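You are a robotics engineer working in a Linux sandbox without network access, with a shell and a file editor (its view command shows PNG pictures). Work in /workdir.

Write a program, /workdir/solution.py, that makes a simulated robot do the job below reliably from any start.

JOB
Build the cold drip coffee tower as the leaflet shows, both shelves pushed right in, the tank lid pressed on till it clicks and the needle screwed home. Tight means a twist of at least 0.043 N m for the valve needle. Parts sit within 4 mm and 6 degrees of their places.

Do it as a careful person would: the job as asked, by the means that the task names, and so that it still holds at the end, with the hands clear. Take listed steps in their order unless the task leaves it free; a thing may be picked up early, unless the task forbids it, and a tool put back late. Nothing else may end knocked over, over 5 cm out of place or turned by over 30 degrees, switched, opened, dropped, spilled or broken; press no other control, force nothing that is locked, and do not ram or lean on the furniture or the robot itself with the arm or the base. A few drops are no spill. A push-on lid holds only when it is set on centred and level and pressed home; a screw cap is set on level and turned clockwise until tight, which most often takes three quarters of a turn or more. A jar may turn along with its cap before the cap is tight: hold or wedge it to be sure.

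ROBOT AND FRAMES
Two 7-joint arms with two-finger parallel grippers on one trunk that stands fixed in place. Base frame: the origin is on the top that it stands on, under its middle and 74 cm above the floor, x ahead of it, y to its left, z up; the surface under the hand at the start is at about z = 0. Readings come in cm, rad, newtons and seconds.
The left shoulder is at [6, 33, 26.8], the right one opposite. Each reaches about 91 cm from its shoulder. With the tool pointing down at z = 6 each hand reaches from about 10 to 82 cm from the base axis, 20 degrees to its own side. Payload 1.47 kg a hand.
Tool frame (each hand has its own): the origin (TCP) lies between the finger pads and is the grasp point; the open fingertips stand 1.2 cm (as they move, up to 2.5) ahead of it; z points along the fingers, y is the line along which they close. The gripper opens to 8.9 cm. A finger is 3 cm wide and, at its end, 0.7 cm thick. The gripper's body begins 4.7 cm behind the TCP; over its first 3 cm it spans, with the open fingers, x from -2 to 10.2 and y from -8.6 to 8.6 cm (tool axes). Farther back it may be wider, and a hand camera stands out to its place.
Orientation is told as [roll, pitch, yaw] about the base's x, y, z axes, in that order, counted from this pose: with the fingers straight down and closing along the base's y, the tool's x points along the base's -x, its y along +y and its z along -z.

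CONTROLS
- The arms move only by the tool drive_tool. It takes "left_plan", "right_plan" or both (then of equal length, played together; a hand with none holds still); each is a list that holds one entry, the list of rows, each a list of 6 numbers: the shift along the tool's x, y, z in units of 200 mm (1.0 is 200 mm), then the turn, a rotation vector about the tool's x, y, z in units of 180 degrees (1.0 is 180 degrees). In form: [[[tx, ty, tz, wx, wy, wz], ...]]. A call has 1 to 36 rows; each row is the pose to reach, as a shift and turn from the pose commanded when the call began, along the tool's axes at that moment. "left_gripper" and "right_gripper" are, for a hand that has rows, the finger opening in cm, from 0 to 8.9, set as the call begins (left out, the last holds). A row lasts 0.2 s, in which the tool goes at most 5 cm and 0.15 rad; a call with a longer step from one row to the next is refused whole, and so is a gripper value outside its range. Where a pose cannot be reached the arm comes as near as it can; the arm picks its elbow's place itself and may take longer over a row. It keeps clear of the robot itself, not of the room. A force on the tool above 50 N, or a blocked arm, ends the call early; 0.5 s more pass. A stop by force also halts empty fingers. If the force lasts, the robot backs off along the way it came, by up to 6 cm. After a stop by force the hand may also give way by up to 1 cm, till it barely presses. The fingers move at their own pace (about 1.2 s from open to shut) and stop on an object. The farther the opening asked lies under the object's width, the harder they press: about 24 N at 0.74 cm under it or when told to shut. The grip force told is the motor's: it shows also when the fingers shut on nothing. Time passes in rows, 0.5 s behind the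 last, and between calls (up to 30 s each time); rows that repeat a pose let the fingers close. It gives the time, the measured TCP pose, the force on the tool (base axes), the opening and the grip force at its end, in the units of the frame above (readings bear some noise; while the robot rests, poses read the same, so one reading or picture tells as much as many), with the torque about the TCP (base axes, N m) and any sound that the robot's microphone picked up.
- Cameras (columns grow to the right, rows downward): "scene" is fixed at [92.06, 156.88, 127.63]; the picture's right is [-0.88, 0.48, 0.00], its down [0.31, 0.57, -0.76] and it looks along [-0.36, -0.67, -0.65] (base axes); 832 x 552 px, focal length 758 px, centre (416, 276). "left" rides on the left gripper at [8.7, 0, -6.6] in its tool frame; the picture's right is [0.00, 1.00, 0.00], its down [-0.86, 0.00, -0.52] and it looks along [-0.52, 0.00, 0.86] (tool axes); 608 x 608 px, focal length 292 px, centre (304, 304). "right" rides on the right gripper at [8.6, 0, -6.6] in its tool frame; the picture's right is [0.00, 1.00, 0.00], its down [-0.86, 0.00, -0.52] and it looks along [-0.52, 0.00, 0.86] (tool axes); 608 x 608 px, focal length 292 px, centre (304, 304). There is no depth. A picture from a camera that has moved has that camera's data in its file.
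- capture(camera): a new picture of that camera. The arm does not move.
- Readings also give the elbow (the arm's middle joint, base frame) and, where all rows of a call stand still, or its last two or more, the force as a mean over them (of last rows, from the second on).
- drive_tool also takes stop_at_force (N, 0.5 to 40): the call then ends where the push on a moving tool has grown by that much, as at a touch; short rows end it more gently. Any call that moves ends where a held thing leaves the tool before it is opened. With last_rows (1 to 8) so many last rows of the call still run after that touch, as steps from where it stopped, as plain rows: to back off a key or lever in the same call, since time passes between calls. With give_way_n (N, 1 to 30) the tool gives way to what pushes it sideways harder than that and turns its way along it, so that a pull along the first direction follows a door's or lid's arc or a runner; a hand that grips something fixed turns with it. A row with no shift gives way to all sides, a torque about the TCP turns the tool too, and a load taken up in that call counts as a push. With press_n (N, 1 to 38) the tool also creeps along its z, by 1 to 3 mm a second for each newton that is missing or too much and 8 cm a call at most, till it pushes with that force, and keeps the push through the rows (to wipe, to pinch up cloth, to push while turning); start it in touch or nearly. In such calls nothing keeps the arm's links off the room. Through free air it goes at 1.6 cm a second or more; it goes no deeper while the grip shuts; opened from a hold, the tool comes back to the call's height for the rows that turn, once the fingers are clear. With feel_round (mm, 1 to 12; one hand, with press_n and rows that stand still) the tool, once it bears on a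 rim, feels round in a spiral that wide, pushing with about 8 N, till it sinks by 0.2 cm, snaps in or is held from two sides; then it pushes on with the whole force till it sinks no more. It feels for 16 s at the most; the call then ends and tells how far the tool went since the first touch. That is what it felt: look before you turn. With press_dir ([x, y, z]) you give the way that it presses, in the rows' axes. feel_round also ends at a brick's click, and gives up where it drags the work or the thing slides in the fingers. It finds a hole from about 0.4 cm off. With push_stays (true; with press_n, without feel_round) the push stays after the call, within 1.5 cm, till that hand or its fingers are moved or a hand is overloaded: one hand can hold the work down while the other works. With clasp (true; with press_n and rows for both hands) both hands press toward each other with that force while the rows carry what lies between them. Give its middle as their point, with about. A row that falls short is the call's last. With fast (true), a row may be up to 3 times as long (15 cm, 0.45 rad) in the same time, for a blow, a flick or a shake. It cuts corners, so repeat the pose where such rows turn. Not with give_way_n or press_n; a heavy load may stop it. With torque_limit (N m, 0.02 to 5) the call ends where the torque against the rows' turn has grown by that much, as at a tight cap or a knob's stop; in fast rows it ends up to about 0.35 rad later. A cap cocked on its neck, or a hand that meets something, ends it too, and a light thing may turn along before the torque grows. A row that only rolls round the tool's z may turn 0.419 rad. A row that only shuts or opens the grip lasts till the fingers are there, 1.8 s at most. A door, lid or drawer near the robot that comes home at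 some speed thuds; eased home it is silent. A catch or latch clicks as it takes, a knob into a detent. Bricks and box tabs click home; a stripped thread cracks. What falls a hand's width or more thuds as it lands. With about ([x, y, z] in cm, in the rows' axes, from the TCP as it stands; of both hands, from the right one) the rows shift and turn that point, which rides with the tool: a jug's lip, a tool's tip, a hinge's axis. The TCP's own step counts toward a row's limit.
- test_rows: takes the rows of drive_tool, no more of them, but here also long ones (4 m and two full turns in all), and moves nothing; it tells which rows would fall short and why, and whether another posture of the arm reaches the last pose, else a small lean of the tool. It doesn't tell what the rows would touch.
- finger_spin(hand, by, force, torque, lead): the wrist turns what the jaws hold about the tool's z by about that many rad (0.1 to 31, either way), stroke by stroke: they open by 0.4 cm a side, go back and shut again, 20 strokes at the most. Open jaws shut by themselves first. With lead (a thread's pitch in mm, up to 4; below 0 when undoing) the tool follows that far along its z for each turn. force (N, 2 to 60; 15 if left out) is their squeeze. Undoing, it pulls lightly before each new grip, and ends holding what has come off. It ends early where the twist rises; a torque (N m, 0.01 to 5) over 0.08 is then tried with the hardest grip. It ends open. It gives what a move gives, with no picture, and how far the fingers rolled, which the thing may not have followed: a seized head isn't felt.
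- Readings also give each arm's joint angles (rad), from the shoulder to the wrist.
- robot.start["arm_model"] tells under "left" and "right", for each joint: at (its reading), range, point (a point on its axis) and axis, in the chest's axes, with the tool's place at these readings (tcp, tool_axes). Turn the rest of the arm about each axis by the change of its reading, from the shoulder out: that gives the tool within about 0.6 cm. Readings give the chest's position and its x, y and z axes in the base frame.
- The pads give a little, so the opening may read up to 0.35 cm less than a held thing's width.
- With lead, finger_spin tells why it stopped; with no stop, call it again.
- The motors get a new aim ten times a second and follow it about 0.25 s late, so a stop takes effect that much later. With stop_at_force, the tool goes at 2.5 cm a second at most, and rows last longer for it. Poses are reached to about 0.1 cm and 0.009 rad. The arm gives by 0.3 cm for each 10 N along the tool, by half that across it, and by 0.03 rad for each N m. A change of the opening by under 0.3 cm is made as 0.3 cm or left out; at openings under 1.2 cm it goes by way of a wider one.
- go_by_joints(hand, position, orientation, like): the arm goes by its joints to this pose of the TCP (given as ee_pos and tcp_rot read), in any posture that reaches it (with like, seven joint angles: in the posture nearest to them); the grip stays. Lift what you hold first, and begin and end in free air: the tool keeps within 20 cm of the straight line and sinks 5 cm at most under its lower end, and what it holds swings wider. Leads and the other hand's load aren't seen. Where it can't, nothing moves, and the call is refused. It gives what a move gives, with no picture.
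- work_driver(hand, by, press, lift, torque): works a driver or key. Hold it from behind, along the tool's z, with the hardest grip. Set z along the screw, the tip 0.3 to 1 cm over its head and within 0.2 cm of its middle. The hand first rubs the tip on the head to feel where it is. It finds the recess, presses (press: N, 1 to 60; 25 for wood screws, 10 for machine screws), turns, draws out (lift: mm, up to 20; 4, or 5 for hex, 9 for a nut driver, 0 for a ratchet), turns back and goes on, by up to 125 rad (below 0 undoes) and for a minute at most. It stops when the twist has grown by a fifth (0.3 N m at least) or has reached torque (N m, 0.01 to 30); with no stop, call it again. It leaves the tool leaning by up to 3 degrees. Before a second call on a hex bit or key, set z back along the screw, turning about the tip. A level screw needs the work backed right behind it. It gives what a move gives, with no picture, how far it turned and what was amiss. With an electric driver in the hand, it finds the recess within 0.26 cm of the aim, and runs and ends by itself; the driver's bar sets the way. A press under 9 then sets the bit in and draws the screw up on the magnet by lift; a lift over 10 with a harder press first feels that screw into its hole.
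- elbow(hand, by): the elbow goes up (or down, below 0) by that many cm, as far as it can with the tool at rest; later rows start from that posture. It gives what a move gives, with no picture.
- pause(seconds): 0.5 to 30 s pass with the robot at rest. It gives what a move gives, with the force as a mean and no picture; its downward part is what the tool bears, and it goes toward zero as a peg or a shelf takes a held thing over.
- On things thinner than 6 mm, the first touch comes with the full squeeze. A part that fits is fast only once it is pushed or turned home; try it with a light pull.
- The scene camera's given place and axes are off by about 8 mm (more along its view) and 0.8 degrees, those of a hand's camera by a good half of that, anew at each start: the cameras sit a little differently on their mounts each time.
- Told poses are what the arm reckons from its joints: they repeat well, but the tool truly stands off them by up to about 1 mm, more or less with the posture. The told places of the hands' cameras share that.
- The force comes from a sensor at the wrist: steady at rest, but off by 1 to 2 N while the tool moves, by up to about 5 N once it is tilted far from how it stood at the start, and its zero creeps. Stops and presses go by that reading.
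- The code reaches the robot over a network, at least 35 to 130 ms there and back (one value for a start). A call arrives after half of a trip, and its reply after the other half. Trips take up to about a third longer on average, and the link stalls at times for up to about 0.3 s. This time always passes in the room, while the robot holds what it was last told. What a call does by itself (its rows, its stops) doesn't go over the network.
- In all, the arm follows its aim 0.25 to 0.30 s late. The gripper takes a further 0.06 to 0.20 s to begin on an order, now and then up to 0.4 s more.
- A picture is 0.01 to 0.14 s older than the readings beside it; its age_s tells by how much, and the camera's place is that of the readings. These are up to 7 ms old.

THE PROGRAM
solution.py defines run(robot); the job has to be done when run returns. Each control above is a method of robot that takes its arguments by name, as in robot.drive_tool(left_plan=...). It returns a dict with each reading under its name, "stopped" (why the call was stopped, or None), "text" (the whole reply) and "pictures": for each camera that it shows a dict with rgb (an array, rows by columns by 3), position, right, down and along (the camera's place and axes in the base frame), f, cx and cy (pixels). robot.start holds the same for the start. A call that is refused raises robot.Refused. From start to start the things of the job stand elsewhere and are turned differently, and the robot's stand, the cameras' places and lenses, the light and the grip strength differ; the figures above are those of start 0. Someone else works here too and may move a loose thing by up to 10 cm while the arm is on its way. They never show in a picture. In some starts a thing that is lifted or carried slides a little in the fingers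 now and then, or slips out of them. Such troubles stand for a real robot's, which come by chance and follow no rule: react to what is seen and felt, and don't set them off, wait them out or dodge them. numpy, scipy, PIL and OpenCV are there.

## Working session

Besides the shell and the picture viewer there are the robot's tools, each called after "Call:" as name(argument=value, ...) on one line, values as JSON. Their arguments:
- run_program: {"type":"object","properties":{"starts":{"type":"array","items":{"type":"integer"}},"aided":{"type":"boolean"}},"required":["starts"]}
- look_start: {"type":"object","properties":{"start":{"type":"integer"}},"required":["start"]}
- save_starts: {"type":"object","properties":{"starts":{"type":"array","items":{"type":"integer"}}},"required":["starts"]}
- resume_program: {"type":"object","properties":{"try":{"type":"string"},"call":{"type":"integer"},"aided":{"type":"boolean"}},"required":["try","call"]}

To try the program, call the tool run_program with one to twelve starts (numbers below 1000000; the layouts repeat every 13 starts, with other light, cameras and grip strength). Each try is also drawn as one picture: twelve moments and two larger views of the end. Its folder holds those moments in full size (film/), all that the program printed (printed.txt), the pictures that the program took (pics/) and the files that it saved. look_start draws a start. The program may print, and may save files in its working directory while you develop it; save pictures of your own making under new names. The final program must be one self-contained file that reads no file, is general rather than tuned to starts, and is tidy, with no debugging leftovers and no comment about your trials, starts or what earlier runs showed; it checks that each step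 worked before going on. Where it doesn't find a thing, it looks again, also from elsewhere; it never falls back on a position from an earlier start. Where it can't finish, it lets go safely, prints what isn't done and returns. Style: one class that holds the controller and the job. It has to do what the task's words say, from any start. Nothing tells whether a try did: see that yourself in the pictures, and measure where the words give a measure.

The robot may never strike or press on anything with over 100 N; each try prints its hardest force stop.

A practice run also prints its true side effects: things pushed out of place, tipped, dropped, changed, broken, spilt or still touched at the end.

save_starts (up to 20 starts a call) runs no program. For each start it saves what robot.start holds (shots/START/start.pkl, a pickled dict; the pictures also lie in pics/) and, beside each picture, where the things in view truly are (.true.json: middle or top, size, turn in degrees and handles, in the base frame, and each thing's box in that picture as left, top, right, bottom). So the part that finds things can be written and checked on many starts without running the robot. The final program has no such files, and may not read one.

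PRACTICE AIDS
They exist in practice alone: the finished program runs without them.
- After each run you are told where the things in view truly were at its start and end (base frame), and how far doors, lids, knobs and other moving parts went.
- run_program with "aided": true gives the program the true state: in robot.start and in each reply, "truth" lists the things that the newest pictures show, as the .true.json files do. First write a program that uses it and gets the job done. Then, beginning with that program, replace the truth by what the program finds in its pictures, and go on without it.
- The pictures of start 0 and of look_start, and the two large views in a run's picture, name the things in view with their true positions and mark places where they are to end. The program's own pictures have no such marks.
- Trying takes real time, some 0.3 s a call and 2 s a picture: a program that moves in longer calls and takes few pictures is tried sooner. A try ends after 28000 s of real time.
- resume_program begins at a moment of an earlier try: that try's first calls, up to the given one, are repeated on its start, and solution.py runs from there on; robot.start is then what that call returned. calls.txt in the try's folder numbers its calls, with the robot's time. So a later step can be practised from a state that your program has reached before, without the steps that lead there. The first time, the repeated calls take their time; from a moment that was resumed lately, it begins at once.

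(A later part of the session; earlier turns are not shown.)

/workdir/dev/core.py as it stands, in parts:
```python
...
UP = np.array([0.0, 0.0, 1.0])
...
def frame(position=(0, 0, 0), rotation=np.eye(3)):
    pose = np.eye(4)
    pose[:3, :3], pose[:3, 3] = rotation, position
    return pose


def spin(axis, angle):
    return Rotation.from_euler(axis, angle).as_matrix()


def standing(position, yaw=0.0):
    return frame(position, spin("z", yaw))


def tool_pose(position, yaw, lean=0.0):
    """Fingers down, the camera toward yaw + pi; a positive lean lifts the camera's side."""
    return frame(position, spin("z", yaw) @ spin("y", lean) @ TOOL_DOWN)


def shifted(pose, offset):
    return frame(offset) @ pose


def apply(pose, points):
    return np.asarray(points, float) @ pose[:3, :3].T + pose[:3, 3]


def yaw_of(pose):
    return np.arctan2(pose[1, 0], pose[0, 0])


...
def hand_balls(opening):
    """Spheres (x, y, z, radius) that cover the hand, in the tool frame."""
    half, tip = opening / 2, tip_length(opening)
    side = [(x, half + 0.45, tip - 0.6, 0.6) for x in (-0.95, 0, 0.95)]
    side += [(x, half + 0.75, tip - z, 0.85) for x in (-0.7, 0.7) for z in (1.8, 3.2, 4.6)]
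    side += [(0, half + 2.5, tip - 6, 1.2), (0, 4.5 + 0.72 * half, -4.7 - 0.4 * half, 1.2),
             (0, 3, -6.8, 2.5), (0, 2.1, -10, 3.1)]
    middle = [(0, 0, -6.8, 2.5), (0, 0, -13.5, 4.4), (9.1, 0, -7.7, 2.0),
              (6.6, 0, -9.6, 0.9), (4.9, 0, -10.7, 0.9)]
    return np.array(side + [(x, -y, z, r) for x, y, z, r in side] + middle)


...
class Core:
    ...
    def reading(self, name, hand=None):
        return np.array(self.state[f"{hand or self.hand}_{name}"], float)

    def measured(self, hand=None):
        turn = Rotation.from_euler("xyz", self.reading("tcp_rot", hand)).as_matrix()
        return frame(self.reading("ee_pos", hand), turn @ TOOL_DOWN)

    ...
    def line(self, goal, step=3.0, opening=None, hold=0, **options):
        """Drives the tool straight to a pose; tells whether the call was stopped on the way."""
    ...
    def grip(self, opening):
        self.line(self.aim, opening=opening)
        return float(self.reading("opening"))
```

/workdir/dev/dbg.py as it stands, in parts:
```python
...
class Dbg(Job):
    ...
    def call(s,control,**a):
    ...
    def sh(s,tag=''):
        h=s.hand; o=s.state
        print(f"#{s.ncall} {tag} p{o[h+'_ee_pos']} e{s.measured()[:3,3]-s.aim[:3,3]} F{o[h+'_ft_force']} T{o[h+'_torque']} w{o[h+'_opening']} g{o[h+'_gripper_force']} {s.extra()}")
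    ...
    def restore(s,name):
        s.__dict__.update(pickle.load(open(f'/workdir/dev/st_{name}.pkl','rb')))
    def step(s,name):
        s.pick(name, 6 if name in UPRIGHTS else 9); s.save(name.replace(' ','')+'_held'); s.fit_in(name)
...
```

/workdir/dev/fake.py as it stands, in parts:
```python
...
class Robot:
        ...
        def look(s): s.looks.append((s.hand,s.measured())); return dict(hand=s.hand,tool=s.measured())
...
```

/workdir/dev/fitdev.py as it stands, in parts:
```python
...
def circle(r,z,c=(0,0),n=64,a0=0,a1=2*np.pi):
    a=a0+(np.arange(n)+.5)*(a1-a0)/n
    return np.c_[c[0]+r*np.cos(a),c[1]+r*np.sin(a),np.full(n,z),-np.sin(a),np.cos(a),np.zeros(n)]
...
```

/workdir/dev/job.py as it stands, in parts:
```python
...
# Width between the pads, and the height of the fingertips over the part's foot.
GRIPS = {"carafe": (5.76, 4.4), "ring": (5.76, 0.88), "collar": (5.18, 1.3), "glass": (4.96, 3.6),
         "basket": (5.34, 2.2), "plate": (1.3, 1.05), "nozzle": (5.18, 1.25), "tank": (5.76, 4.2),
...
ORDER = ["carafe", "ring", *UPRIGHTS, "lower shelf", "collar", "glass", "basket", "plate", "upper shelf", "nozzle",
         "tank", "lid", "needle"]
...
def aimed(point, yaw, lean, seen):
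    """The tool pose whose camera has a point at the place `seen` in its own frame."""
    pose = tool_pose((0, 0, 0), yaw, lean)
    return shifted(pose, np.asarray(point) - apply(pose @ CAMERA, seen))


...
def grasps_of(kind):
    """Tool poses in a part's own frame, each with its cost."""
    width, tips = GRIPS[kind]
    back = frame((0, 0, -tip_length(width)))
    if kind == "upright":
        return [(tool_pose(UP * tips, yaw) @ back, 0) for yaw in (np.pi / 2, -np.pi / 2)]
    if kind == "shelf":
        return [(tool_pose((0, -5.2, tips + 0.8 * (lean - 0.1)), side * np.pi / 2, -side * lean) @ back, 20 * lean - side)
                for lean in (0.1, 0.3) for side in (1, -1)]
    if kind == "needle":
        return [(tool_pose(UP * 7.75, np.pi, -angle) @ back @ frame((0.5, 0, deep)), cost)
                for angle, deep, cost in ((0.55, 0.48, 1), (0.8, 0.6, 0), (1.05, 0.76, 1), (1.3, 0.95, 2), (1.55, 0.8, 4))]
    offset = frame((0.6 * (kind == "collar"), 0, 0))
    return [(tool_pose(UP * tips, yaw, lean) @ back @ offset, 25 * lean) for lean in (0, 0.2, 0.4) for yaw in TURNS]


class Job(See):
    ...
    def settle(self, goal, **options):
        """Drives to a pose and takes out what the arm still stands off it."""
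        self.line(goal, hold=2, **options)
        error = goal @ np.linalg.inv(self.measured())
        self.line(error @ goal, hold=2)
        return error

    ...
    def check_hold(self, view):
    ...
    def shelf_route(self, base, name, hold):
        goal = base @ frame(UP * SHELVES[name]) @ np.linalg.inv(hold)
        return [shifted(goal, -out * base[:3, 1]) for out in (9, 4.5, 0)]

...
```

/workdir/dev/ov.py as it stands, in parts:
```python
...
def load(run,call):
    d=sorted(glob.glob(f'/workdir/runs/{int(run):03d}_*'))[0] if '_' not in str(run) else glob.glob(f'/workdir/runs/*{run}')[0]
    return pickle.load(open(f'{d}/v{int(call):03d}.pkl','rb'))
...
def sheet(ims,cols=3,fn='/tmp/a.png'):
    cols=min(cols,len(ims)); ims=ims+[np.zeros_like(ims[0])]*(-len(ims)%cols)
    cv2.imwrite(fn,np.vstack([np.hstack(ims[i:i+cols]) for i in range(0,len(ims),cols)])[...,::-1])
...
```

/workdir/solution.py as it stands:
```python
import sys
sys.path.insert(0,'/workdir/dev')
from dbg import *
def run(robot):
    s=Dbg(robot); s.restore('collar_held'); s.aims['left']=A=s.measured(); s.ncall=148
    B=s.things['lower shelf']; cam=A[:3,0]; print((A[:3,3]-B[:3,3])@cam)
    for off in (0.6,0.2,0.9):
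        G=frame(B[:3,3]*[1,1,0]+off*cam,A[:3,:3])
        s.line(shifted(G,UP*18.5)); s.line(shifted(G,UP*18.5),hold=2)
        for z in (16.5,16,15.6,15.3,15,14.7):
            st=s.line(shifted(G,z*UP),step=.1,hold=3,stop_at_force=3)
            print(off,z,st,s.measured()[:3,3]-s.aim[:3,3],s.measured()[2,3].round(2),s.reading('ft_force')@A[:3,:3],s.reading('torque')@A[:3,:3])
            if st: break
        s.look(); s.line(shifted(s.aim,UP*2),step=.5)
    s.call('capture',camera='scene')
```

```bash
cd /workdir; ls runs/021_start10/pics runs/010_start10 runs/009_start10 | tr '\n' ' '; echo; cat runs/010_start10/solution.py | head -40; cut -c1-150 runs/010_start10/printed.txt | head -20
```

```text
runs/009_start10: calls.txt collar_held.pkl collar_top.pkl film film.png pics printed.txt solution.py  runs/010_start10: block.pkl calls.txt collar_held.pkl collar_side.pkl collar_top.pkl collar_under.pkl film film.png lid_held.pkl lid_side.pkl lid_top.pkl lid_under.pkl needle_side.pkl needle_top.pkl pics printed.txt solution.py tank_held.pkl tank_side.pkl tank_top.pkl tank_under.pkl upright2_held.pkl upright2_side0.pkl upright2_side1.pkl upright2_side2.pkl  runs/021_start10/pics: 190_left.json 190_left.png 195_left.json 195_left.png 205_left.json 205_left.png 207_scene.json 207_scene.png 
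import sys
sys.path.insert(0,'/workdir/dev')
from exp import *
def run(robot):
    s=Exp(robot); s.take(robot.start['truth']); s.mark_room()
    ring=[heading(a) for a in np.arange(12)*np.pi/6]
    show=np.array([48,12,28.])
    s.hand='right'; s.go([[cam_pose(show+[0,-19,0],show,UP)]],8.9)
    s.hand='left'
    for k,z in (('collar',2.5),('tank',7),('lid',2.4),('upright2',24.5),('needle',2.7)):
        s.truth(); T=s.things[k]; c=T[:3,3]*[1,1,0]
        if k[0]!='u':
            s.view(k+'_top',[c+UP*(18 if k!='tank' else 22)],c,ring)
        if k=='needle':
            s.view('needle_side',[c+UP*7+heading(yaw_of(T)+a)*17 for a in (0,np.pi)],c,[UP]); continue
        w=8.5 if k[0]!='u' else 3.5
        g=s.pick(k,z,w,**({} if k[0]!='u' else dict(yaws=[yaw_of(T)+np.pi/2,yaw_of(T)-np.pi/2])))
        s.snap(k+'_held')
        if k[0]=='u':
            for i,(dz,yaw) in enumerate(((22,np.pi),(12,np.pi),(22,-np.pi/2))):
                s.go([[tool_pose(show+UP*dz,yaw)]],2); s.snap(f'{k}_side{i}','right')
        else:
            s.go([[tool_pose(show+UP*(z-SZ[k][1]/2),-np.pi/2)]],6); s.snap(k+'_side','right')
            s.line(shifted(s.aim,UP*7)); s.snap(k+'_under','right')
        s.go([[shifted(g,UP*9),g]],6,least=-9); s.line(shifted(g,UP*3)); s.line(g,step=.2,stop_at_force=4); s.sh('put'); s.drop(k,w); s.line(shifted(g,UP*9))
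    c=s.things['block'][:3,3]; c=apply(s.things['block'],(5.5,0,2.6))
    s.view('block',[c+UP*16+heading(yaw_of(s.things['block']))*14],c,[UP,-UP])
    s.view('block2',[c+UP*6+heading(yaw_of(s.things['block'])-np.pi/2)*18],c,[UP,-UP])
grip collar t16.8 p[56.21, 24.68, 2.62] e[ 0.01 -0.02  0.12] r[0.0, -0.001, -1.051] F[-1.1, 0.5, 3.1] T[-0.06, 0.06, 0.01] w3.23 
put t29.3 p[56.2, 24.65, 2.64] e[ 0.   -0.05 -0.  ] r[-0.002, 0.003, -1.049] F[0.3, -0.1, 0.2] T[0.01, 0.01, -0.01] w3.2 stopped in row 15 (left hand)
grip tank t41.2 p[36.32, 64.29, 7.02] e[ 0.02 -0.01  0.02] r[0.002, 0.004, -0.004] F[0.1, 0.0, 0.2] T[0.01, 0.04, 0.0] w5.81 
put t55.9 p[36.32, 64.33, 7.02] e[0.02 0.03 0.02] r[-0.001, 0.002, -0.002] F[-0.2, -0.2, -0.4] T[0.04, -0.02, 0.01] w5.81 
grip lid t67.9 p[53.24, 55.42, 2.4] e[0.04 0.02 0.  ] r[0.002, 0.0, -0.525] F[-0.3, 0.0, 0.2] T[-0.01, -0.05, 0.0] w5.75 
put t84.0 p[53.22, 55.43, 2.48] e[0.02 0.03 0.08] r[0.001, 0.002, -0.524] F[-0.1, -0.1, -0.4] T[0.03, 0.0, 0.0] w5.75 
grip upright2 t96.3 p[22.74, 2.43, 24.57] e[0.04 0.03 0.07] r[0.004, 0.002, 2.812] F[0.1, 0.1, -0.1] T[0.0, 0.02, 0.01] w1.19 
put t116.2 p[22.69, 2.37, 24.56] e[-0.01 -0.03  0.06] r[-0.003, 0.0, 2.808] F[0.3, 0.2, 0.3] T[0.05, 0.08, 0.01] w1.19 
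block2 no free posture reaches there
```

```bash
cd /workdir; cat > /workdir/solution.py <<'E'
import sys
sys.path.insert(0,'/workdir/dev')
from dbg import *
def run(robot):
    s=Dbg(robot); s.restore('collar_held'); s.aims['left']=A=s.measured(); s.ncall=148
    B=s.things['lower shelf']; cam=A[:3,0]
    held=s.held,s.load; s.held=None; s.load=np.zeros((0,4)); s.hand='right'
    c=B[:3,3]*[1,1,0]+UP*22
    s.go([[aimed(c,yaw_of(B)+np.pi/2+a,l,(0,0,26))] for a in (0,.1,-.1) for l in (-1.0,-.9,-.8)],8.9)
    s.hand='left'; s.held,s.load=held
    for off,yaw in ((0.6,0),(0.75,0),(0.9,0),(1.1,0),(-0.5,0),(0.4,.35),(0.4,-.35)):
        R=spin('z',yaw)@A[:3,:3]
        G=frame(B[:3,3]*[1,1,0]+off*R[:,0],R)
        s.line(shifted(G,UP*19)); s.line(shifted(G,UP*19),hold=2); f0,t0=s.reading('ft_force'),s.reading('torque')
        st=s.line(shifted(G,15.3*UP),step=.12,hold=3,stop_at_force=3); z=s.measured()[2,3]
        if st: s.line(shifted(s.aim,-.3*UP),step=.1,hold=4)
        print(off,yaw,st,z.round(2),(s.reading('ft_force')-f0)@R,(s.reading('torque')-t0)@R)
        if off==.6: s.call('capture',camera='right')
        s.line(shifted(s.aim,UP*(19-z)),step=1)
E
```

```text
(no output)
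```

Call:
resume_program(try="020_start10", call=148, aided=true)

```text
start 10: the program ran to its end; ended at 353 s after 37 calls; force stops 0; side effects: tower collar is still touched; picture: runs/022_start10/film.png
truly, at the start (base frame, cm): slate base middle [30.2, 25.6, 1.3], turned 163.0 degrees; slotted upright middle [20.9, -2.8, 12.8], turned 71.0 degrees; slotted shelf middle [54.2, 7.5, 0.5], turned 108.0 degrees; slotted upright middle [22.7, 2.4, 12.8], turned 71.0 degrees; slotted shelf middle [39.8, -11.2, 0.5], turned -159.0 degrees; coffee carafe middle [36.0, 41.5, 3.6], turned 146.0 degrees; funnel ring middle [40.8, 6.1, 0.9], turned 56.0 degrees; rubber collar middle [56.2, 24.7, 0.9], turned -144.0 degrees; brew glass middle [25.3, 56.2, 3.1], turned 130.0 degrees; coffee basket middle [49.8, 39.8, 2.0], turned -130.0 degrees; shower plate middle [27.0, 66.9, 1.2], turned 50.0 degrees; drip nozzle middle [41.1, 52.1, 1.2], turned 157.0 degrees; water tank middle [36.3, 64.3, 3.6], turned 109.0 degrees; tank lid middle [53.2, 55.4, 0.8], turned 116.0 degrees; valve needle middle [44.1, 24.5, 0.8], turned -35.0 degrees; parts block middle [22.7, 2.4, 2.3], turned 71.0 degrees
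truly, at the end (base frame, cm): slate base middle [30.2, 25.6, 1.3], turned 163.0 degrees; slotted upright middle [25.2, 27.1, 13.2], turned -17.0 degrees; slotted shelf middle [54.2, 7.5, 0.5], turned 108.0 degrees; slotted upright middle [35.2, 24.1, 13.2], turned -17.0 degrees; slotted shelf middle [29.7, 24.1, 11.1], turned -17.0 degrees; coffee carafe middle [30.3, 25.6, 4.4], turned 99.0 degrees; funnel ring middle [30.3, 25.6, 8.2], turned 69.0 degrees; rubber collar middle [30.1, 25.8, 16.0], turned -88.0 degrees; brew glass middle [25.3, 56.2, 3.1], turned 130.0 degrees; coffee basket middle [49.8, 39.8, 2.0], turned -130.0 degrees; shower plate middle [27.0, 66.9, 1.2], turned 50.0 degrees; drip nozzle middle [41.1, 52.1, 1.2], turned 157.0 degrees; water tank middle [36.3, 64.3, 3.6], turned 109.0 degrees; tank lid middle [53.2, 55.4, 0.8], turned 116.0 degrees; valve needle middle [44.1, 24.5, 0.8], turned -35.0 degrees; parts block middle [22.7, 2.4, 2.3], turned 71.0 degrees
0.6 0 True 17.24 [-0.68 -1.13 -6.6 ] [ 0.   -0.26  0.02]
0.75 0 True 17.22 [-0.26  0.93 -6.1 ] [ 0.12 -0.31 -0.  ]
0.9 0 False 15.32 [ 0.01 -0.32 -0.1 ] [-0.05  0.   -0.02]
1.1 0 False 15.32 [ 0.22  0.04 -0.2 ] [ 0.01 -0.03 -0.  ]
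-0.5 0 True 17.24 [ 0.02  0.12 -6.  ] [ 0.1  -0.25  0.02]
0.4 0.35 True 17.2 [-0.78  1.19 -6.59] [ 0.17 -0.24 -0.05]
0.4 -0.35 True 17.21 [-0.09 -0.42 -6.1 ] [-0.06 -0.34 -0.  ]
```

```bash
cd /workdir/dev; python3 - <<'E'
from ov import *
import glob
f=sorted(glob.glob('../runs/022_start10/v*.pkl'))[0]; p=pickle.load(open(f,'rb'))
cv2.imwrite('/tmp/a.png',cv2.resize(np.ascontiguousarray(p['rgb'][100:480,130:480,::-1]),None,fx=2,fy=2,interpolation=cv2.INTER_CUBIC))
E
```

```text
(no output)
```

View /tmp/a.png

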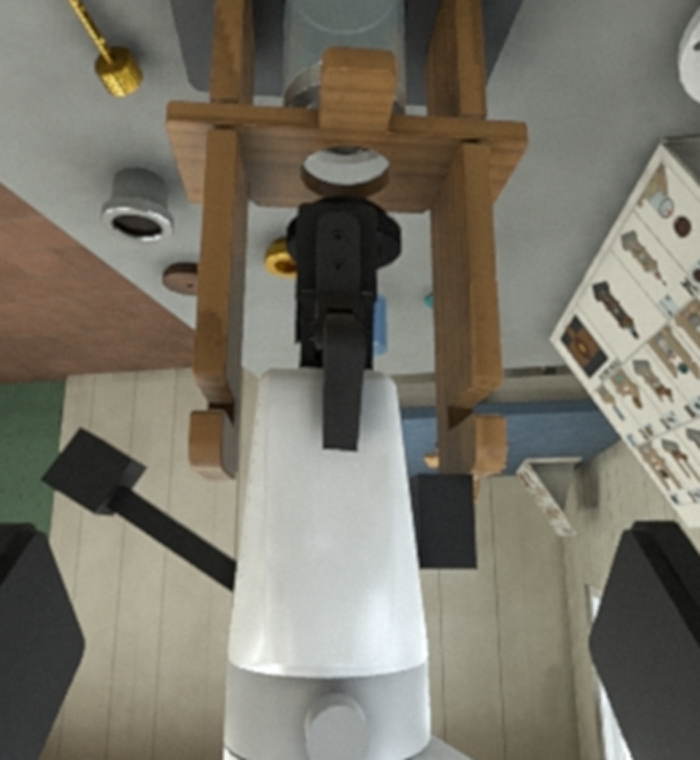

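```bash
cd /workdir/dev; python3 - <<'E'
from ov import *
import glob
f=sorted(glob.glob('../runs/022_start10/v*.pkl'))[0]; p=pickle.load(open(f,'rb'))
print(p.keys())
for n in ('upright2_side1','collar_side','lid_under'):
    q=pickle.load(open(f'../runs/010_start10/{n}.pkl','rb')); print(n,[k for k in q.keys()])
E
grep -n "def snap" -A8 exp.py
```

```text
dict_keys(['position', 'right', 'down', 'along', 'f', 'cx', 'cy', 'age_s', 'rgb', 'truth', 'tool', 'opening', 'hand', 'q', 'things', 'held', 'hold', 'mount'])
upright2_side1 ['position', 'right', 'down', 'along', 'f', 'cx', 'cy', 'age_s', 'rgb', 'truth', 'tool', 'opening', 'hand', 'q']
collar_side ['position', 'right', 'down', 'along', 'f', 'cx', 'cy', 'age_s', 'rgb', 'truth', 'tool', 'opening', 'hand', 'q']
lid_under ['position', 'right', 'down', 'along', 'f', 'cx', 'cy', 'age_s', 'rgb', 'truth', 'tool', 'opening', 'hand', 'q']
49:    def snap(s,name,h=None):
50-        h=h or s.hand
51-        o=s.call('capture',camera=h); pic=dict(o['pictures'][h]); pic['truth']=o.get('truth')
52-        if h!='scene': pic['tool']=s.measured(h); pic['opening']=float(s.reading('opening',h)); pic['hand']=h; pic['q']=s.reading('joint angles',h)
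53-        pickle.dump(pic,open(name+'.pkl','wb')); return pic
54-    def view(s,name,eyes,target,downs):
55-        try: s.go([[cam_pose(e,target,d)] for e in eyes for d in downs],8.9,least=1.5); s.snap(name)
56-        except Trouble as e: print(name,e)
57-    def pick(s,k,z,w,yaws=np.arange(12)*np.pi/6,at=(0,0,0),lean=0,lift=9):
```

```bash
cd /workdir/dev; python3 - <<'E'
from ov import *
import glob,itertools
def proj(p,P):
    d=P-np.array(p['position']); z=d@p['along']; return np.c_[d@p['right'],d@p['down']]/z[:,None]*p['f']+[p['cx'],p['cy']]
f=sorted(glob.glob('../runs/022_start10/v*.pkl'))[0]; p=pickle.load(open(f,'rb'))
B=standing((30.14,25.66,0),np.radians(-16.7))
items=[(p,tool_pose(B[:3,3]+0.6*B[:3,0]+UP*16.95,np.radians(-16.7)+np.pi))]
show=np.array([48,12,28.])
items+=[(pickle.load(open('../runs/010_start10/upright2_side1.pkl','rb')),tool_pose(show+UP*12,np.pi)),(pickle.load(open('../runs/010_start10/collar_side.pkl','rb')),tool_pose(show+UP*1.6,-np.pi/2))]
ims=[]
for p,T in items:
    c=proj(p,apply(T,[(0,0,-9)]))[0]; z=2.6; M=np.array([[z,0,260-z*c[0]],[0,z,260-z*c[1]]])
    im=cv2.warpAffine(np.ascontiguousarray(p['rgb']),M,(520,520),flags=cv2.INTER_CUBIC)
    for x,y in proj(p,apply(T,list(itertools.product((-5.4,-3),(-2,2),(-8.2,-12)))))@M[:,:2].T+M[:,2]: cv2.circle(im,(int(x),int(y)),3,(255,0,0),-1)
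    ims.append(im)
sheet(ims)
E
```

```text
(no output)
```

View /tmp/a.png

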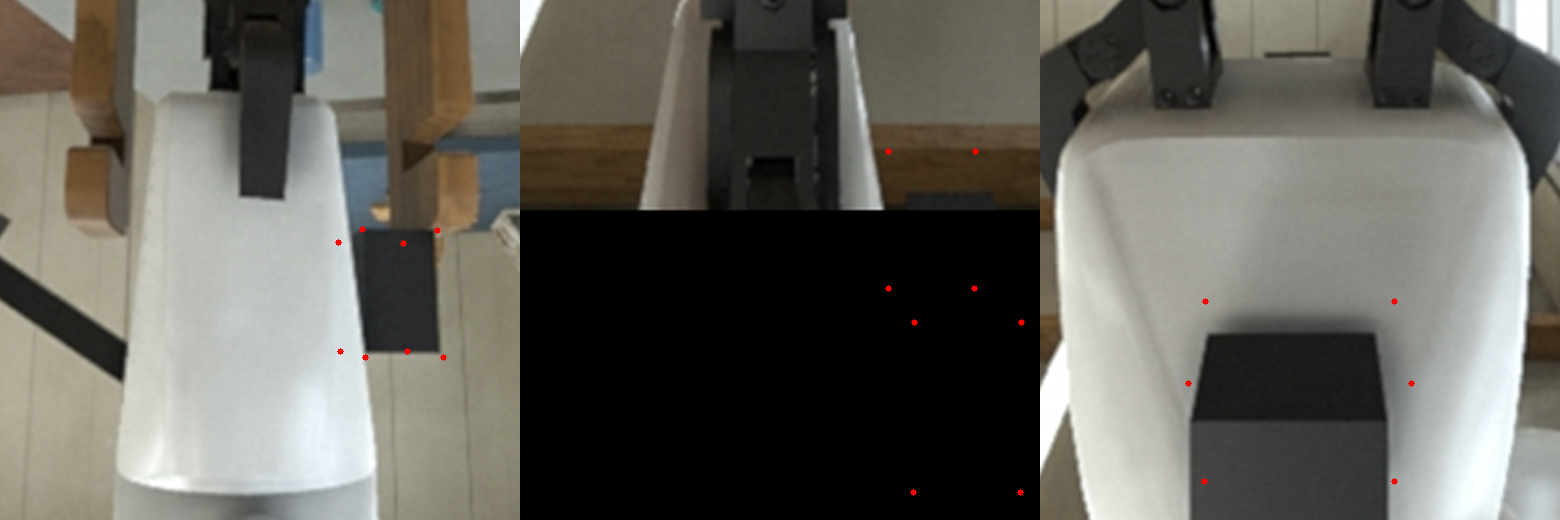

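```bash
cd /workdir/dev && python3 - <<'E'
s=open('core.py').read()
s=s.replace("""              (6.6, 0, -9.6, 0.9), (4.9, 0, -10.7, 0.9)]""","""              (6.6, 0, -9.6, 0.9), (4.9, 0, -10.7, 0.9), (-4.2, 0.7, -9.4, 1.5), (-4.2, -0.7, -9.4, 1.5), (-4.2, 0, -11.2, 1.9)]""")
open('core.py','w').write(s)
s=open('job.py').read()
s=s.replace('0.6 * (kind == "collar")','1.05 * (kind == "collar")').replace('"glass": (4.96, 3.6)','"glass": (4.96, 4.5)')
open('job.py','w').write(s)
E
cat > /workdir/solution.py <<'E'
import sys
sys.path.insert(0,'/workdir/dev')
from dbg import *
class X(Dbg):
    quiet=('locate','hold loose','grip')
    def save(s,n):
        pickle.dump({k:v for k,v in s.__dict__.items() if k not in('robot','state','views')},open(f'/workdir/dev/st_{n}.pkl','wb'))
    def lower(s,goal,depth):
        if s.held!='collar': return Dbg.lower(s,goal,depth)
        e=s.settle(shifted(goal,UP*3.5))
        for z in (.7,.3,0,-.3):
            st=s.line(shifted(e@goal,z*UP),step=.1,hold=3,stop_at_force=3); s.sh(f'down {z}')
            if st: break
def run(robot):
    s=X(robot); s.restore('lowershelf')
    for n in ORDER[5:13]: s.step(n)
E
```

```text
(no output)
```

Call:
resume_program(try="018_start10", call=135, aided=true)

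```text
start 10: the program crashed; ended at 477 s after 143 calls; force stops 0; side effects: tower nozzle is still touched; picture: runs/023_start10/film.png
truly, at the start (base frame, cm): slate base middle [30.2, 25.6, 1.3], turned 163.0 degrees; slotted upright middle [20.9, -2.8, 12.8], turned 71.0 degrees; slotted shelf middle [54.2, 7.5, 0.5], turned 108.0 degrees; slotted upright middle [22.7, 2.4, 12.8], turned 71.0 degrees; slotted shelf middle [39.8, -11.2, 0.5], turned -159.0 degrees; coffee carafe middle [36.0, 41.5, 3.6], turned 146.0 degrees; funnel ring middle [40.8, 6.1, 0.9], turned 56.0 degrees; rubber collar middle [56.2, 24.7, 0.9], turned -144.0 degrees; brew glass middle [25.3, 56.2, 3.1], turned 130.0 degrees; coffee basket middle [49.8, 39.8, 2.0], turned -130.0 degrees; shower plate middle [27.0, 66.9, 1.2], turned 50.0 degrees; drip nozzle middle [41.1, 52.1, 1.2], turned 157.0 degrees; water tank middle [36.3, 64.3, 3.6], turned 109.0 degrees; tank lid middle [53.2, 55.4, 0.8], turned 116.0 degrees; valve needle middle [44.1, 24.5, 0.8], turned -35.0 degrees; parts block middle [22.7, 2.4, 2.3], turned 71.0 degrees
truly, at the end (base frame, cm): slate base middle [30.2, 25.6, 1.3], turned 163.0 degrees; slotted upright middle [25.2, 27.1, 13.2], turned -17.0 degrees; slotted shelf middle [29.0, 21.6, 22.5], turned -17.0 degrees; slotted upright middle [35.2, 24.1, 13.2], turned -16.0 degrees; slotted shelf middle [29.7, 24.0, 11.1], turned -17.0 degrees; coffee carafe middle [30.3, 25.6, 4.4], turned 99.0 degrees; funnel ring middle [30.3, 25.6, 8.2], turned 69.0 degrees; rubber collar middle [30.2, 25.5, 11.7], turned -70.0 degrees; brew glass middle [30.2, 25.5, 14.0], turned 54.0 degrees; coffee basket middle [30.2, 25.4,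 16.1], turned -176.0 degrees; shower plate middle [30.2, 25.4, 18.7], turned -86.0 degrees; drip nozzle middle [29.7, 23.8, 24.8], turned 171.0 degrees; water tank middle [36.3, 64.3, 3.6], turned 109.0 degrees; tank lid middle [53.2, 55.4, 0.8], turned 116.0 degrees; valve needle middle [44.1, 24.5, 0.8], turned -35.0 degrees; parts block middle [22.7, 2.4, 2.3], turned 71.0 degrees
9 0.03]
#204 refit basket 0.94 [-0.   -0.02  0.09] [30.32 25.66 14.15 y-47.0 t0.2]
   TRUE basket [30.3, 25.7] z[14.1, 18.1] y-177.0 t0
#219 hold tight plate 0.93 [ 0.01 -0.01 -0.  ] [ 0.07  0.   -0.  ]
#219 refit basket 0.91 [-0.04  0.    0.  ] [30.28 25.66 14.15 y-47.0 t0.2]
#224 lowered 0 -0.05 [ 0.3 -0.1  0.1] [-0.01  0.05  0.03]
#228 refit plate 0.96 [-0.01 -0.03  0.08] [30.38 25.62 17.58 y-136.4 t0.4]
   TRUE plate [30.4, 25.6] z[17.5, 19.8] y-87.0 t0
#239 hold tight upper shelf 0.89 [-0.03 -0.01 -0.  ] [ 0.04 -0.01  0.19]
#242 slid [ 0.   -1.84 22.4 ] [ 0.74 -0.72  1.7 ] [0.09 0.13 0.05]
#245 refit upper shelf 0.51 [ 0.03 -0.07 -0.05] [29.64 23.79 22.36 y-16.5 t2.6]
   TRUE shelf [29.0, 21.7] z[21.5, 23.5] y-17.0 t6 | shelf [29.7, 24.0] z[10.6, 11.6] y-17.0 t0
#260 hold tight nozzle 0.72 [-0.01 -0.    0.  ] [ 0.15 -0.   -0.  ]
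#260 refit upper shelf 0.34 [0.13 0.05 0.  ] [29.77 23.84 22.36 y-16.5 t2.6]
#265 lowered 0 0.99 [ 0.3  0.1 -2.5] [-0.03  0.04  0.02]
#268 lowered 1 0.99 [ 0.3  0.4 -2.5] [-0.06  0.06  0.01]
#271 lowered 2 0.99 [ 0.3  0.1 -2.2] [-0.01  0.07  0.05]
#274 lowered 3 1.00 [ 0.3 -0.2 -2.3] [0.02 0.05 0.03]
#277 lowered 4 0.98 [ 0.3  0.2 -2.3] [0.   0.04 0.04]
Traceback (most recent call last):
  File "solution.py", line 16, in run
    for n in ORDER[5:13]: s.step(n)
                          ~~~~~~^^^
  File "/workdir/dev/dbg.py", line 42, in step
    s.pick(name, 6 if name in UPRIGHTS else 9); s.save(name.replace(' ','')+'_held'); s.fit_in(name)
                                                                                      ~~~~~~~~^^^^^^
  File "/workdir/dev/dbg.py", line 44, in fit_in
    (s.stack if name in SEATS else s.plant if name in UPRIGHTS else s.slide if name in SHELVES else lambda n:s.set_needle())(name)
    ~~~~~~~~~~~~~~~~~~~~~~~~~~~~~~~~~~~~~~~~~~~~~~~~~~~~~~~~~~~~~~~~~~~~~~~~~~~~~~~~~~~~~~~~~~~~~~~~~~~~~~~~~~~~~~~~~~~~~~~~^^^^^^
  File "/workdir/dev/job.py", line 245, in stack
    self.lower(goal, depth)
    ~~~~~~~~~~^^^^^^^^^^^^^
  File "solution.py", line 9, in lower
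    if s.held!='collar': return Dbg.lower(s,goal,depth)
                                ~~~~~~~~~^^^^^^^^^^^^^^
  File "/workdir/dev/job.py", line 224, in lower
    raise Trouble("it does not go in")
core.Trouble: it does not go in
```

```bash
cd /workdir; head -18 runs/023_start10/printed.txt | cut -c1-170; cd dev; python3 ov.py 23 239 245
```

```text
#149 hold tight collar 1.00 [-0.06 -0.01 -0.  ] [ 0.06 -0.    0.02]
#149 refit lower shelf 0.78 [-0.04 -0.04  0.  ] [30.15 25.68 10.62 y-16.7 t0.2]
#153 down 0.7 p[31.23, 25.33, 15.18] e[ 0.01 -0.04  0.03] F[0.3, 0.0, -0.6] T[-0.01, 0.04, 0.02] w4.39 g4.1 
#154 down 0.3 p[31.22, 25.33, 14.77] e[-0.   -0.04  0.02] F[-0.3, 0.0, 0.0] T[-0.02, 0.05, 0.03] w4.45 g3.4 
#155 down 0 p[31.24, 25.32, 14.75] e[ 0.02 -0.05  0.  ] F[0.1, 0.2, 0.1] T[0.01, 0.05, 0.04] w4.45 g3.6 stopped in row 3 (left hand): FORCE's line, as far along as the to
#159 refit collar 0.98 [ 0.   -0.    0.02] [30.19 25.65 11.13 y72.9 t0.9]
   TRUE collar [30.2, 25.7] z[10.7, 13.4] y-70.0 t8
#173 hold tight glass 0.83 [-0.01 -0.    0.  ] [0.01 0.   0.  ]
#173 refit collar 1.00 [-0.06  0.03  0.  ] [30.13 25.68 11.13 y72.9 t0.9]
#178 lowered 0 -0.35 [0.5 0.4 1.2] [0.   0.08 0.03]
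#182 refit glass 0.96 [ 0.08 -0.05  0.06] [30.25 25.62 11.04 y-76.7 t0.1]
   TRUE glass [30.3, 25.6] z[11.0, 17.1] y54.0 t0
#195 hold tight basket 0.66 [-0.05 -0.01 -0.  ] [-0.03 -0.   -0.  ]
#195 refit glass 0.94 [0.03 0.02 0.  ] [30.28 25.64 11.04 y-76.7 t0.1]
#200 lowered 0 -0.08 [ 0.4  0.  -0.2] [0.04 0.09 0.03]
#204 refit basket 0.94 [-0.   -0.02  0.09] [30.32 25.66 14.15 y-47.0 t0.2]
   TRUE basket [30.3, 25.7] z[14.1, 18.1] y-177.0 t0
#219 hold tight plate 0.93 [ 0.01 -0.01 -0.  ] [ 0.07  0.   -0.  ]
```

View /tmp/a.png

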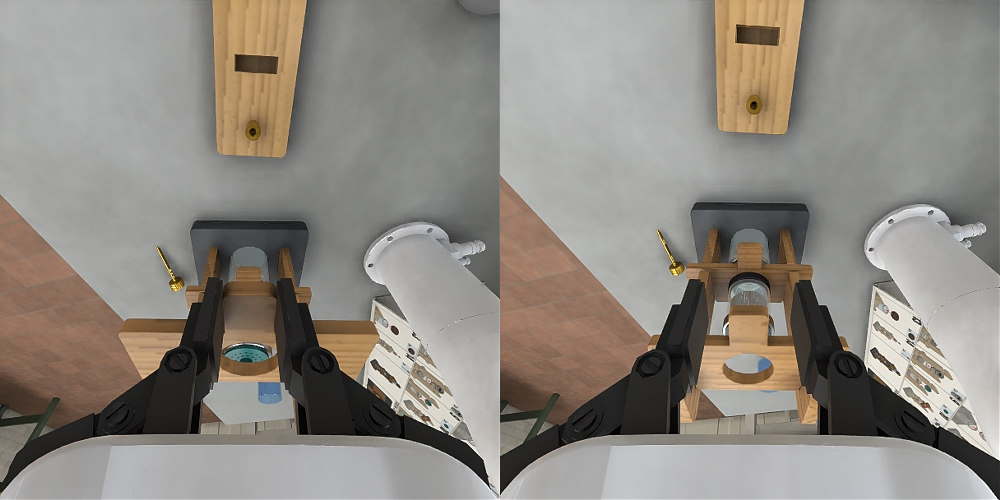

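```bash
cd /workdir; cat > /workdir/solution.py <<'E'
import sys
sys.path.insert(0,'/workdir/dev')
from dbg import *
def run(robot):
    s=Dbg(robot); s.restore('uppershelf_held'); s.aims['left']=s.measured(); s.ncall=239
    base=s.things['base']; R=base[:3,:3]
    goal=s.shelf_route(base,'upper shelf',s.hold)[-1]
    e=s.settle(shifted(goal,-6.5*base[:3,1])); f0,t0=s.reading('ft_force'),s.reading('torque')
    for y in (-4.4,-4,-3.6,-3.2,-2.8,-2.4,-2,-1.7,-1.4,-1,-.5,0,.3,.6):
        s.line(shifted(e@goal,y*base[:3,1]),step=.2,hold=3)
        f=(s.reading('ft_force')-f0)@R
        tr=[t for t in s.call('capture',camera='scene')['truth'] if t['name'].endswith(('upright','shelf'))] if y in(-3.2,-2,-1,0,.6) else []
        print(y,(np.linalg.inv(base)@s.measured()@s.hold)[:3,3],f,(s.reading('torque')-t0)@R,*[f"{((t['centre']-base[:3,3])@R).round(1)}t{t['tilt']}" for t in tr])
        if np.linalg.norm(f)>18: break
E
```

```text
(no output)
```

Call:
resume_program(try="023_start10", call=239, aided=true)

```text
start 10: the program ran to its end; ended at 444 s after 21 calls; force stops 0; side effects: tower shelf0 is still touched; picture: runs/024_start10/film.png
truly, at the start (base frame, cm): slate base middle [30.2, 25.6, 1.3], turned 163.0 degrees; slotted upright middle [20.9, -2.8, 12.8], turned 71.0 degrees; slotted shelf middle [54.2, 7.5, 0.5], turned 108.0 degrees; slotted upright middle [22.7, 2.4, 12.8], turned 71.0 degrees; slotted shelf middle [39.8, -11.2, 0.5], turned -159.0 degrees; coffee carafe middle [36.0, 41.5, 3.6], turned 146.0 degrees; funnel ring middle [40.8, 6.1, 0.9], turned 56.0 degrees; rubber collar middle [56.2, 24.7, 0.9], turned -144.0 degrees; brew glass middle [25.3, 56.2, 3.1], turned 130.0 degrees; coffee basket middle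 [49.8, 39.8, 2.0], turned -130.0 degrees; shower plate middle [27.0, 66.9, 1.2], turned 50.0 degrees; drip nozzle middle [41.1, 52.1, 1.2], turned 157.0 degrees; water tank middle [36.3, 64.3, 3.6], turned 109.0 degrees; tank lid middle [53.2, 55.4, 0.8], turned 116.0 degrees; valve needle middle [44.1, 24.5, 0.8], turned -35.0 degrees; parts block middle [22.7, 2.4, 2.3], turned 71.0 degrees
truly, at the end (base frame, cm): slate base middle [30.2, 25.6, 1.3], turned 163.0 degrees; slotted upright middle [25.3, 27.4, 13.2], turned -17.0 degrees; slotted shelf middle [30.0, 24.6, 22.8], turned -17.0 degrees; slotted upright middle [35.3, 24.4, 13.2], turned -17.0 degrees; slotted shelf middle [29.9, 24.3, 11.2], turned -17.0 degrees; coffee carafe middle [30.3, 25.6, 4.4], turned 99.0 degrees; funnel ring middle [30.3, 25.6, 8.2], turned 69.0 degrees; rubber collar middle [30.3, 25.9, 11.8], turned -70.0 degrees; brew glass middle [30.4, 25.9, 14.1], turned 54.0 degrees; coffee basket middle [30.5, 26.0, 16.2], turned -177.0 degrees; shower plate middle [30.5, 26.0, 18.7], turned -87.0 degrees; drip nozzle middle [41.1, 52.1, 1.2], turned 157.0 degrees; water tank middle [36.3, 64.3, 3.6], turned 109.0 degrees; tank lid middle [53.2, 55.4, 0.8], turned 116.0 degrees; valve needle middle [44.1, 24.5, 0.8], turned -35.0 degrees; parts block middle [22.7, 2.4, 2.3], turned 71.0 degrees
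-4.4 [ 0.1  -4.33 22.29] [-0.15  0.16 -0.2 ] [-0.02 -0.05  0.  ]
-4 [ 0.07 -3.96 22.28] [-0.04 -0.22 -0.1 ] [ 0.04 -0.01  0.01]
-3.6 [ 0.05 -3.58 22.3 ] [ 0.06 -0.19  0.3 ] [ 0.02 -0.02  0.01]
-3.2 [ 0.04 -3.17 22.22] [-0.07 -0.12 -0.1 ] [ 0.01 -0.04 -0.01] [-5.1 -0.  13.2]t0 [ 0.1 -4.8 22.7]t0 [ 5.3  0.  13.2]t0 [ 0.1 -1.6 11.1]t0
-2.8 [ 0.09 -2.73 22.25] [-0.28  0.23 -0.6 ] [-0.06 -0.08 -0.01]
-2.4 [ 0.09 -2.33 22.22] [-0.12  0.07 -0.1 ] [-0.01 -0.04  0.  ]
-2 [ 0.04 -1.97 22.25] [-0.16 -0.15  0.3 ] [ 0.02 -0.04  0.  ] [-5.1 -0.  13.2]t0 [ 0.  -3.6 22.7]t0 [ 5.3  0.  13.2]t0 [ 0.1 -1.6 11.1]t0
-1.7 [ 0.1  -1.63 22.22] [ 0.09 -0.29  0.1 ] [0.03 0.01 0.01]
-1.4 [ 0.09 -1.34 22.25] [0.07 0.12 0.3 ] [-0.02 -0.01  0.  ]
-1 [ 0.07 -0.96 22.22] [-0.03  0.1   0.3 ] [-0.01 -0.    0.01] [-5.1 -0.  13.2]t0 [ 0.1 -2.6 22.7]t0 [ 5.3  0.  13.2]t0 [ 0.1 -1.6 11.1]t0
-0.5 [ 0.04 -0.41 22.24] [-0.06  0.19  0.  ] [-0.03 -0.02  0.  ]
0 [ 0.1   0.05 22.24] [-0.3 -0.4 -1.2] [-0.03 -0.11  0.03] [-5.1 -0.  13.2]t0 [ 0.1 -1.6 22.8]t0 [ 5.3  0.  13.2]t0 [ 0.1 -1.6 11.1]t0
0.3 [ 0.09  0.36 22.27] [-0.31 -1.03  0.8 ] [ 0.02 -0.08  0.  ]
0.6 [ 0.11  0.6  22.3 ] [-0.13 -2.34  2.4 ] [-0.2  -0.04  0.07] [-5.1  0.3 13.2]t2 [ 0.2 -1.  22.8]t0 [ 5.3  0.3 13.2]t1 [ 0.2 -1.3 11.2]t2
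```

```bash
cd /workdir; cat > /workdir/solution.py <<'E'
import sys
sys.path.insert(0,'/workdir/dev')
from dbg import *
def run(robot):
    s=Dbg(robot); s.restore('uppershelf_held'); s.aims['left']=s.measured(); s.ncall=239
    base=s.things['base']; R=base[:3,:3]
    goal=s.shelf_route(base,'upper shelf',s.hold)[-1]
    e=s.settle(shifted(goal,-6.5*base[:3,1])); f0,t0=s.reading('ft_force'),s.reading('torque')
    for x,z in ((0,0),(-.1,0),(-.2,0),(-.35,0),(.15,0),(.3,0),(0,.12),(0,.25),(0,-.12),(0,-.25)):
        s.line(shifted(e@goal,R@(x,-4.4,z)),step=.5)
        st=s.line(shifted(e@goal,R@(x,-1,z)),step=.1,stop_at_force=4,hold=2)
        f=(s.reading('ft_force')-f0)@R
        print(x,z,st,(np.linalg.inv(base)@s.measured()@s.hold)[:3,3],f,(s.reading('torque')-t0)@R)
        s.line(shifted(e@goal,R@(x,-4.4,z)),step=.3)
    s.check_hold(s.look())
E
```

```text
(no output)
```

Call:
resume_program(try="023_start10", call=239, aided=true)

```text
start 10: the program ran to its end; ended at 522 s after 33 calls; force stops 0; side effects: tower shelf0 is still touched; picture: runs/025_start10/film.png
truly, at the start (base frame, cm): slate base middle [30.2, 25.6, 1.3], turned 163.0 degrees; slotted upright middle [20.9, -2.8, 12.8], turned 71.0 degrees; slotted shelf middle [54.2, 7.5, 0.5], turned 108.0 degrees; slotted upright middle [22.7, 2.4, 12.8], turned 71.0 degrees; slotted shelf middle [39.8, -11.2, 0.5], turned -159.0 degrees; coffee carafe middle [36.0, 41.5, 3.6], turned 146.0 degrees; funnel ring middle [40.8, 6.1, 0.9], turned 56.0 degrees; rubber collar middle [56.2, 24.7, 0.9], turned -144.0 degrees; brew glass middle [25.3, 56.2, 3.1], turned 130.0 degrees; coffee basket middle [49.8, 39.8, 2.0], turned -130.0 degrees; shower plate middle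 [27.0, 66.9, 1.2], turned 50.0 degrees; drip nozzle middle [41.1, 52.1, 1.2], turned 157.0 degrees; water tank middle [36.3, 64.3, 3.6], turned 109.0 degrees; tank lid middle [53.2, 55.4, 0.8], turned 116.0 degrees; valve needle middle [44.1, 24.5, 0.8], turned -35.0 degrees; parts block middle [22.7, 2.4, 2.3], turned 71.0 degrees
truly, at the end (base frame, cm): slate base middle [30.1, 25.4, 1.3], turned 164.0 degrees; slotted upright middle [25.0, 26.8, 13.2], turned -17.0 degrees; slotted shelf middle [28.4, 19.8, 22.6], turned -17.0 degrees; slotted upright middle [34.9, 23.4, 13.3], turned -17.0 degrees; slotted shelf middle [29.5, 23.6, 11.1], turned -18.0 degrees; coffee carafe middle [30.1, 25.4, 4.4], turned 100.0 degrees; funnel ring middle [30.1, 25.4, 8.2], turned 70.0 degrees; rubber collar middle [29.9, 25.1, 11.8], turned -71.0 degrees; brew glass middle [29.9, 25.0, 14.1], turned 53.0 degrees; coffee basket middle [29.9, 25.0, 16.2], turned -177.0 degrees; shower plate middle [29.8, 24.9, 18.8], turned -88.0 degrees; drip nozzle middle [41.1, 52.1, 1.2], turned 157.0 degrees; water tank middle [36.3, 64.3, 3.6], turned 109.0 degrees; tank lid middle [53.2, 55.4, 0.8], turned 116.0 degrees; valve needle middle [44.1, 24.5, 0.8], turned -35.0 degrees; parts block middle [22.7, 2.4, 2.3], turned 71.0 degrees
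0 0 False [ 0.07 -1.04 22.21] [0.26 0.18 0.7 ] [0.02 0.02 0.  ]
-0.1 0 False [-0.05 -0.97 22.18] [ 0.12 -0.07  0.3 ] [ 0.04 -0.03 -0.02]
-0.2 0 False [-0.13 -1.02 22.21] [0.48 0.14 0.  ] [ 0.02  0.03 -0.01]
-0.35 0 False [-0.29 -1.07 22.22] [-0.15  0.16  0.6 ] [ 0.01 -0.04 -0.01]
0.15 0 False [ 0.19 -1.07 22.2 ] [-0.15  0.16  0.6 ] [-0.   -0.02  0.01]
0.3 0 False [ 0.31 -1.02 22.19] [-0.57 -0.17  1.  ] [ 0.05 -0.    0.02]
0 0.12 False [ 0.07 -1.   22.3 ] [ 0.02 -0.41 -1.7 ] [-0.13 -0.02  0.  ]
0 0.25 False [ 0.03 -1.03 22.6 ] [-0.01 -0.32 -2.5 ] [-0.12 -0.01 -0.01]
0 -0.12 True [ 0.07 -4.17 22.29] [-0.04  0.82 -1.2 ] [-0.11  0.05  0.03]
0 -0.25 True [ 0.09 -3.02 22.1 ] [-0.21  0.35  0.9 ] [ 0.05 -0.07  0.02]
#272 hold loose upper shelf 0.88 [ 0.06 -0.01  0.14] [-0.11 -2.42  0.16]
#272 hold tight upper shelf 0.48 [ 0.05  0.   -0.  ] [-0.11 -0.03  0.2 ]
```

```bash
cd /workdir; cat > /workdir/solution.py <<'E'
import sys
sys.path.insert(0,'/workdir/dev')
from dbg import *
def run(robot):
    s=Dbg(robot); s.restore('collar_held'); s.aims['left']=A=s.measured(); R=A[:3,:3]; s.ncall=154
    f0,t0=s.reading('ft_force'),s.reading('torque')
    def tr(): return [f"{t['centre']} t{t['tilt']}" for t in s.call('capture',camera='left')['truth'] if 'collar' in t['name']]
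    print(tr())
    for z in (.15,.3,.45):
        s.line(shifted(A,-z*UP),step=.1,hold=4); print(z,s.measured()[2,3],(s.reading('ft_force')-f0)@R,(s.reading('torque')-t0)@R,tr())
    s.line(shifted(A,-.1*UP),step=.1)
    for w in (4.8,5.2,5.6,6.2): s.grip(w); print(w,tr())
    s.line(shifted(A,1.5*UP)); s.grip(3.5)
    for z in (.9,.6,.4,.2,0.05):
        s.line(shifted(A,z*UP),step=.1,hold=4); print(z,s.measured()[2,3],(s.reading('ft_force')-f0)@R,(s.reading('torque')-t0)@R,tr())
    s.line(shifted(A,2*UP)); print(tr())
E
```

```text
(no output)
```

Call:
resume_program(try="023_start10", call=154, aided=true)

```text
start 10: the program ran to its end; ended at 312 s after 30 calls; force stops 0; side effects: none; picture: runs/026_start10/film.png
truly, at the start (base frame, cm): slate base middle [30.2, 25.6, 1.3], turned 163.0 degrees; slotted upright middle [20.9, -2.8, 12.8], turned 71.0 degrees; slotted shelf middle [54.2, 7.5, 0.5], turned 108.0 degrees; slotted upright middle [22.7, 2.4, 12.8], turned 71.0 degrees; slotted shelf middle [39.8, -11.2, 0.5], turned -159.0 degrees; coffee carafe middle [36.0, 41.5, 3.6], turned 146.0 degrees; funnel ring middle [40.8, 6.1, 0.9], turned 56.0 degrees; rubber collar middle [56.2, 24.7, 0.9], turned -144.0 degrees; brew glass middle [25.3, 56.2, 3.1], turned 130.0 degrees; coffee basket middle [49.8, 39.8, 2.0], turned -130.0 degrees; shower plate middle [27.0, 66.9, 1.2], turned 50.0 degrees; drip nozzle middle [41.1, 52.1, 1.2], turned 157.0 degrees; water tank middle [36.3, 64.3, 3.6], turned 109.0 degrees; tank lid middle [53.2, 55.4, 0.8], turned 116.0 degrees; valve needle middle [44.1, 24.5, 0.8], turned -35.0 degrees; parts block middle [22.7, 2.4, 2.3], turned 71.0 degrees
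truly, at the end (base frame, cm): slate base middle [30.2, 25.6, 1.3], turned 163.0 degrees; slotted upright middle [25.2, 27.1, 13.2], turned -17.0 degrees; slotted shelf middle [54.2, 7.5, 0.5], turned 108.0 degrees; slotted upright middle [35.2, 24.1, 13.2], turned -17.0 degrees; slotted shelf middle [29.8, 24.1, 11.1], turned -17.0 degrees; coffee carafe middle [30.3, 25.6, 4.4], turned 99.0 degrees; rubber collar middle [30.3, 25.6, 11.7], turned -69.0 degrees; brew glass middle [25.3, 56.2, 3.1], turned 130.0 degrees; coffee basket middle [49.8, 39.8, 2.0], turned -130.0 degrees; shower plate middle [27.0, 66.9, 1.2], turned 50.0 degrees; drip nozzle middle [41.1, 52.1, 1.2], turned 157.0 degrees; water tank middle [36.3, 64.3, 3.6], turned 109.0 degrees; tank lid middle [53.2, 55.4, 0.8], turned 116.0 degrees; valve needle middle [44.1, 24.5, 0.8], turned -35.0 degrees; parts block middle [22.7, 2.4, 2.3], turned 71.0 degrees
['[30.3, 25.6, 12.1] t8']
0.15 14.76 [-0.23  0.29 -2.4 ] [ 0.04 -0.02 -0.  ] ['[30.4, 25.6, 12.0] t8']
0.3 14.75 [-1.83  0.58 -6.29] [ 0.02 -0.05  0.01] ['[30.4, 25.6, 12.0] t8']
0.45 14.74 [-2.76  2.34 -8.69] [ 0.02 -0.07  0.01] ['[30.4, 25.6, 12.0] t8']
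4.8 ['[30.3, 25.6, 12.0] t8']
5.2 ['[30.3, 25.6, 12.0] t8']
5.6 ['[30.3, 25.6, 12.0] t8']
6.2 ['[30.3, 25.6, 12.0] t8']
0.9 15.62 [ 0.41 -0.02  0.4 ] [0.06 0.02 0.01] ['[30.3, 25.6, 11.7] t0']
0.6 15.43 [ 0.48 -0.15  0.3 ] [ 0.05 -0.01  0.01] ['[30.3, 25.6, 11.7] t0']
0.4 15.09 [ 0.7  -0.11  0.5 ] [ 0.05 -0.05  0.01] ['[30.3, 25.6, 11.7] t0']
0.2 15.02 [ 0.09 -0.02 -2.2 ] [ 0.03 -0.03  0.01] ['[30.3, 25.6, 11.7] t0']
0.05 15.02 [-0.23 -0.02 -4.4 ] [ 0.03 -0.05  0.01] ['[30.4, 25.6, 11.7] t0']
['[30.3, 25.6, 11.7] t0']
```

```bash
cd /workdir/dev; python3 - <<'E'
from ov import *
for r,c in((20,147),(23,141),(23,149),(23,159)):
    p=load(r,c); print(r,c,[(t['centre'],t['tilt']) for t in p['truth'] if 'collar' in t['name']],p['opening'],p['tool'][:3,3])
E
grep collar ../runs/020_start10/printed.txt | head -5 | cut -c1-120
```

```text
20 147 [([24.5, 27.4, 29.4], 0)] 4.39 [24.98 27.23 32.07]
#138 locate collar 0.90 [56.20 24.76 0.00 y0.0 t0.0]
#141 locate collar 0.62 [56.22 24.75 0.00 y0.0 t0.0]
#142 grip collar 4.39
SAVED collar_held 144 265.9
#147 hold loose collar 0.85 [ 0.01 -0.01 -0.02] [ 0.05 -0.47  0.01]Traceback (most recent call last):
  File "<stdin>", line 3, in <module>
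  File "/workdir/dev/ov.py", line 7, in load
    return pickle.load(open(f'{d}/v{int(call):03d}.pkl','rb'))
                       ~~~~^^^^^^^^^^^^^^^^^^^^^^^^^^^^^^^^^^
FileNotFoundError: [Errno 2] No such file or directory: '/workdir/runs/023_start10/v141.pkl'
```

```bash
cd /workdir/dev; python3 - <<'E'
from ov import *
for r,c in((23,149),(23,159)):
    p=load(r,c); print(r,c,[(t['centre'],t['tilt']) for t in p['truth'] if 'collar' in t['name']],p['opening'],p['tool'][:3,3])
E
```

```text
23 149 [([24.4, 27.4, 29.4], 0)] 4.39 [25.42 27.09 32.1 ]
23 159 [([30.2, 25.7, 12.0], 8)] 6.19 [25.47 27.12 32.12]
```

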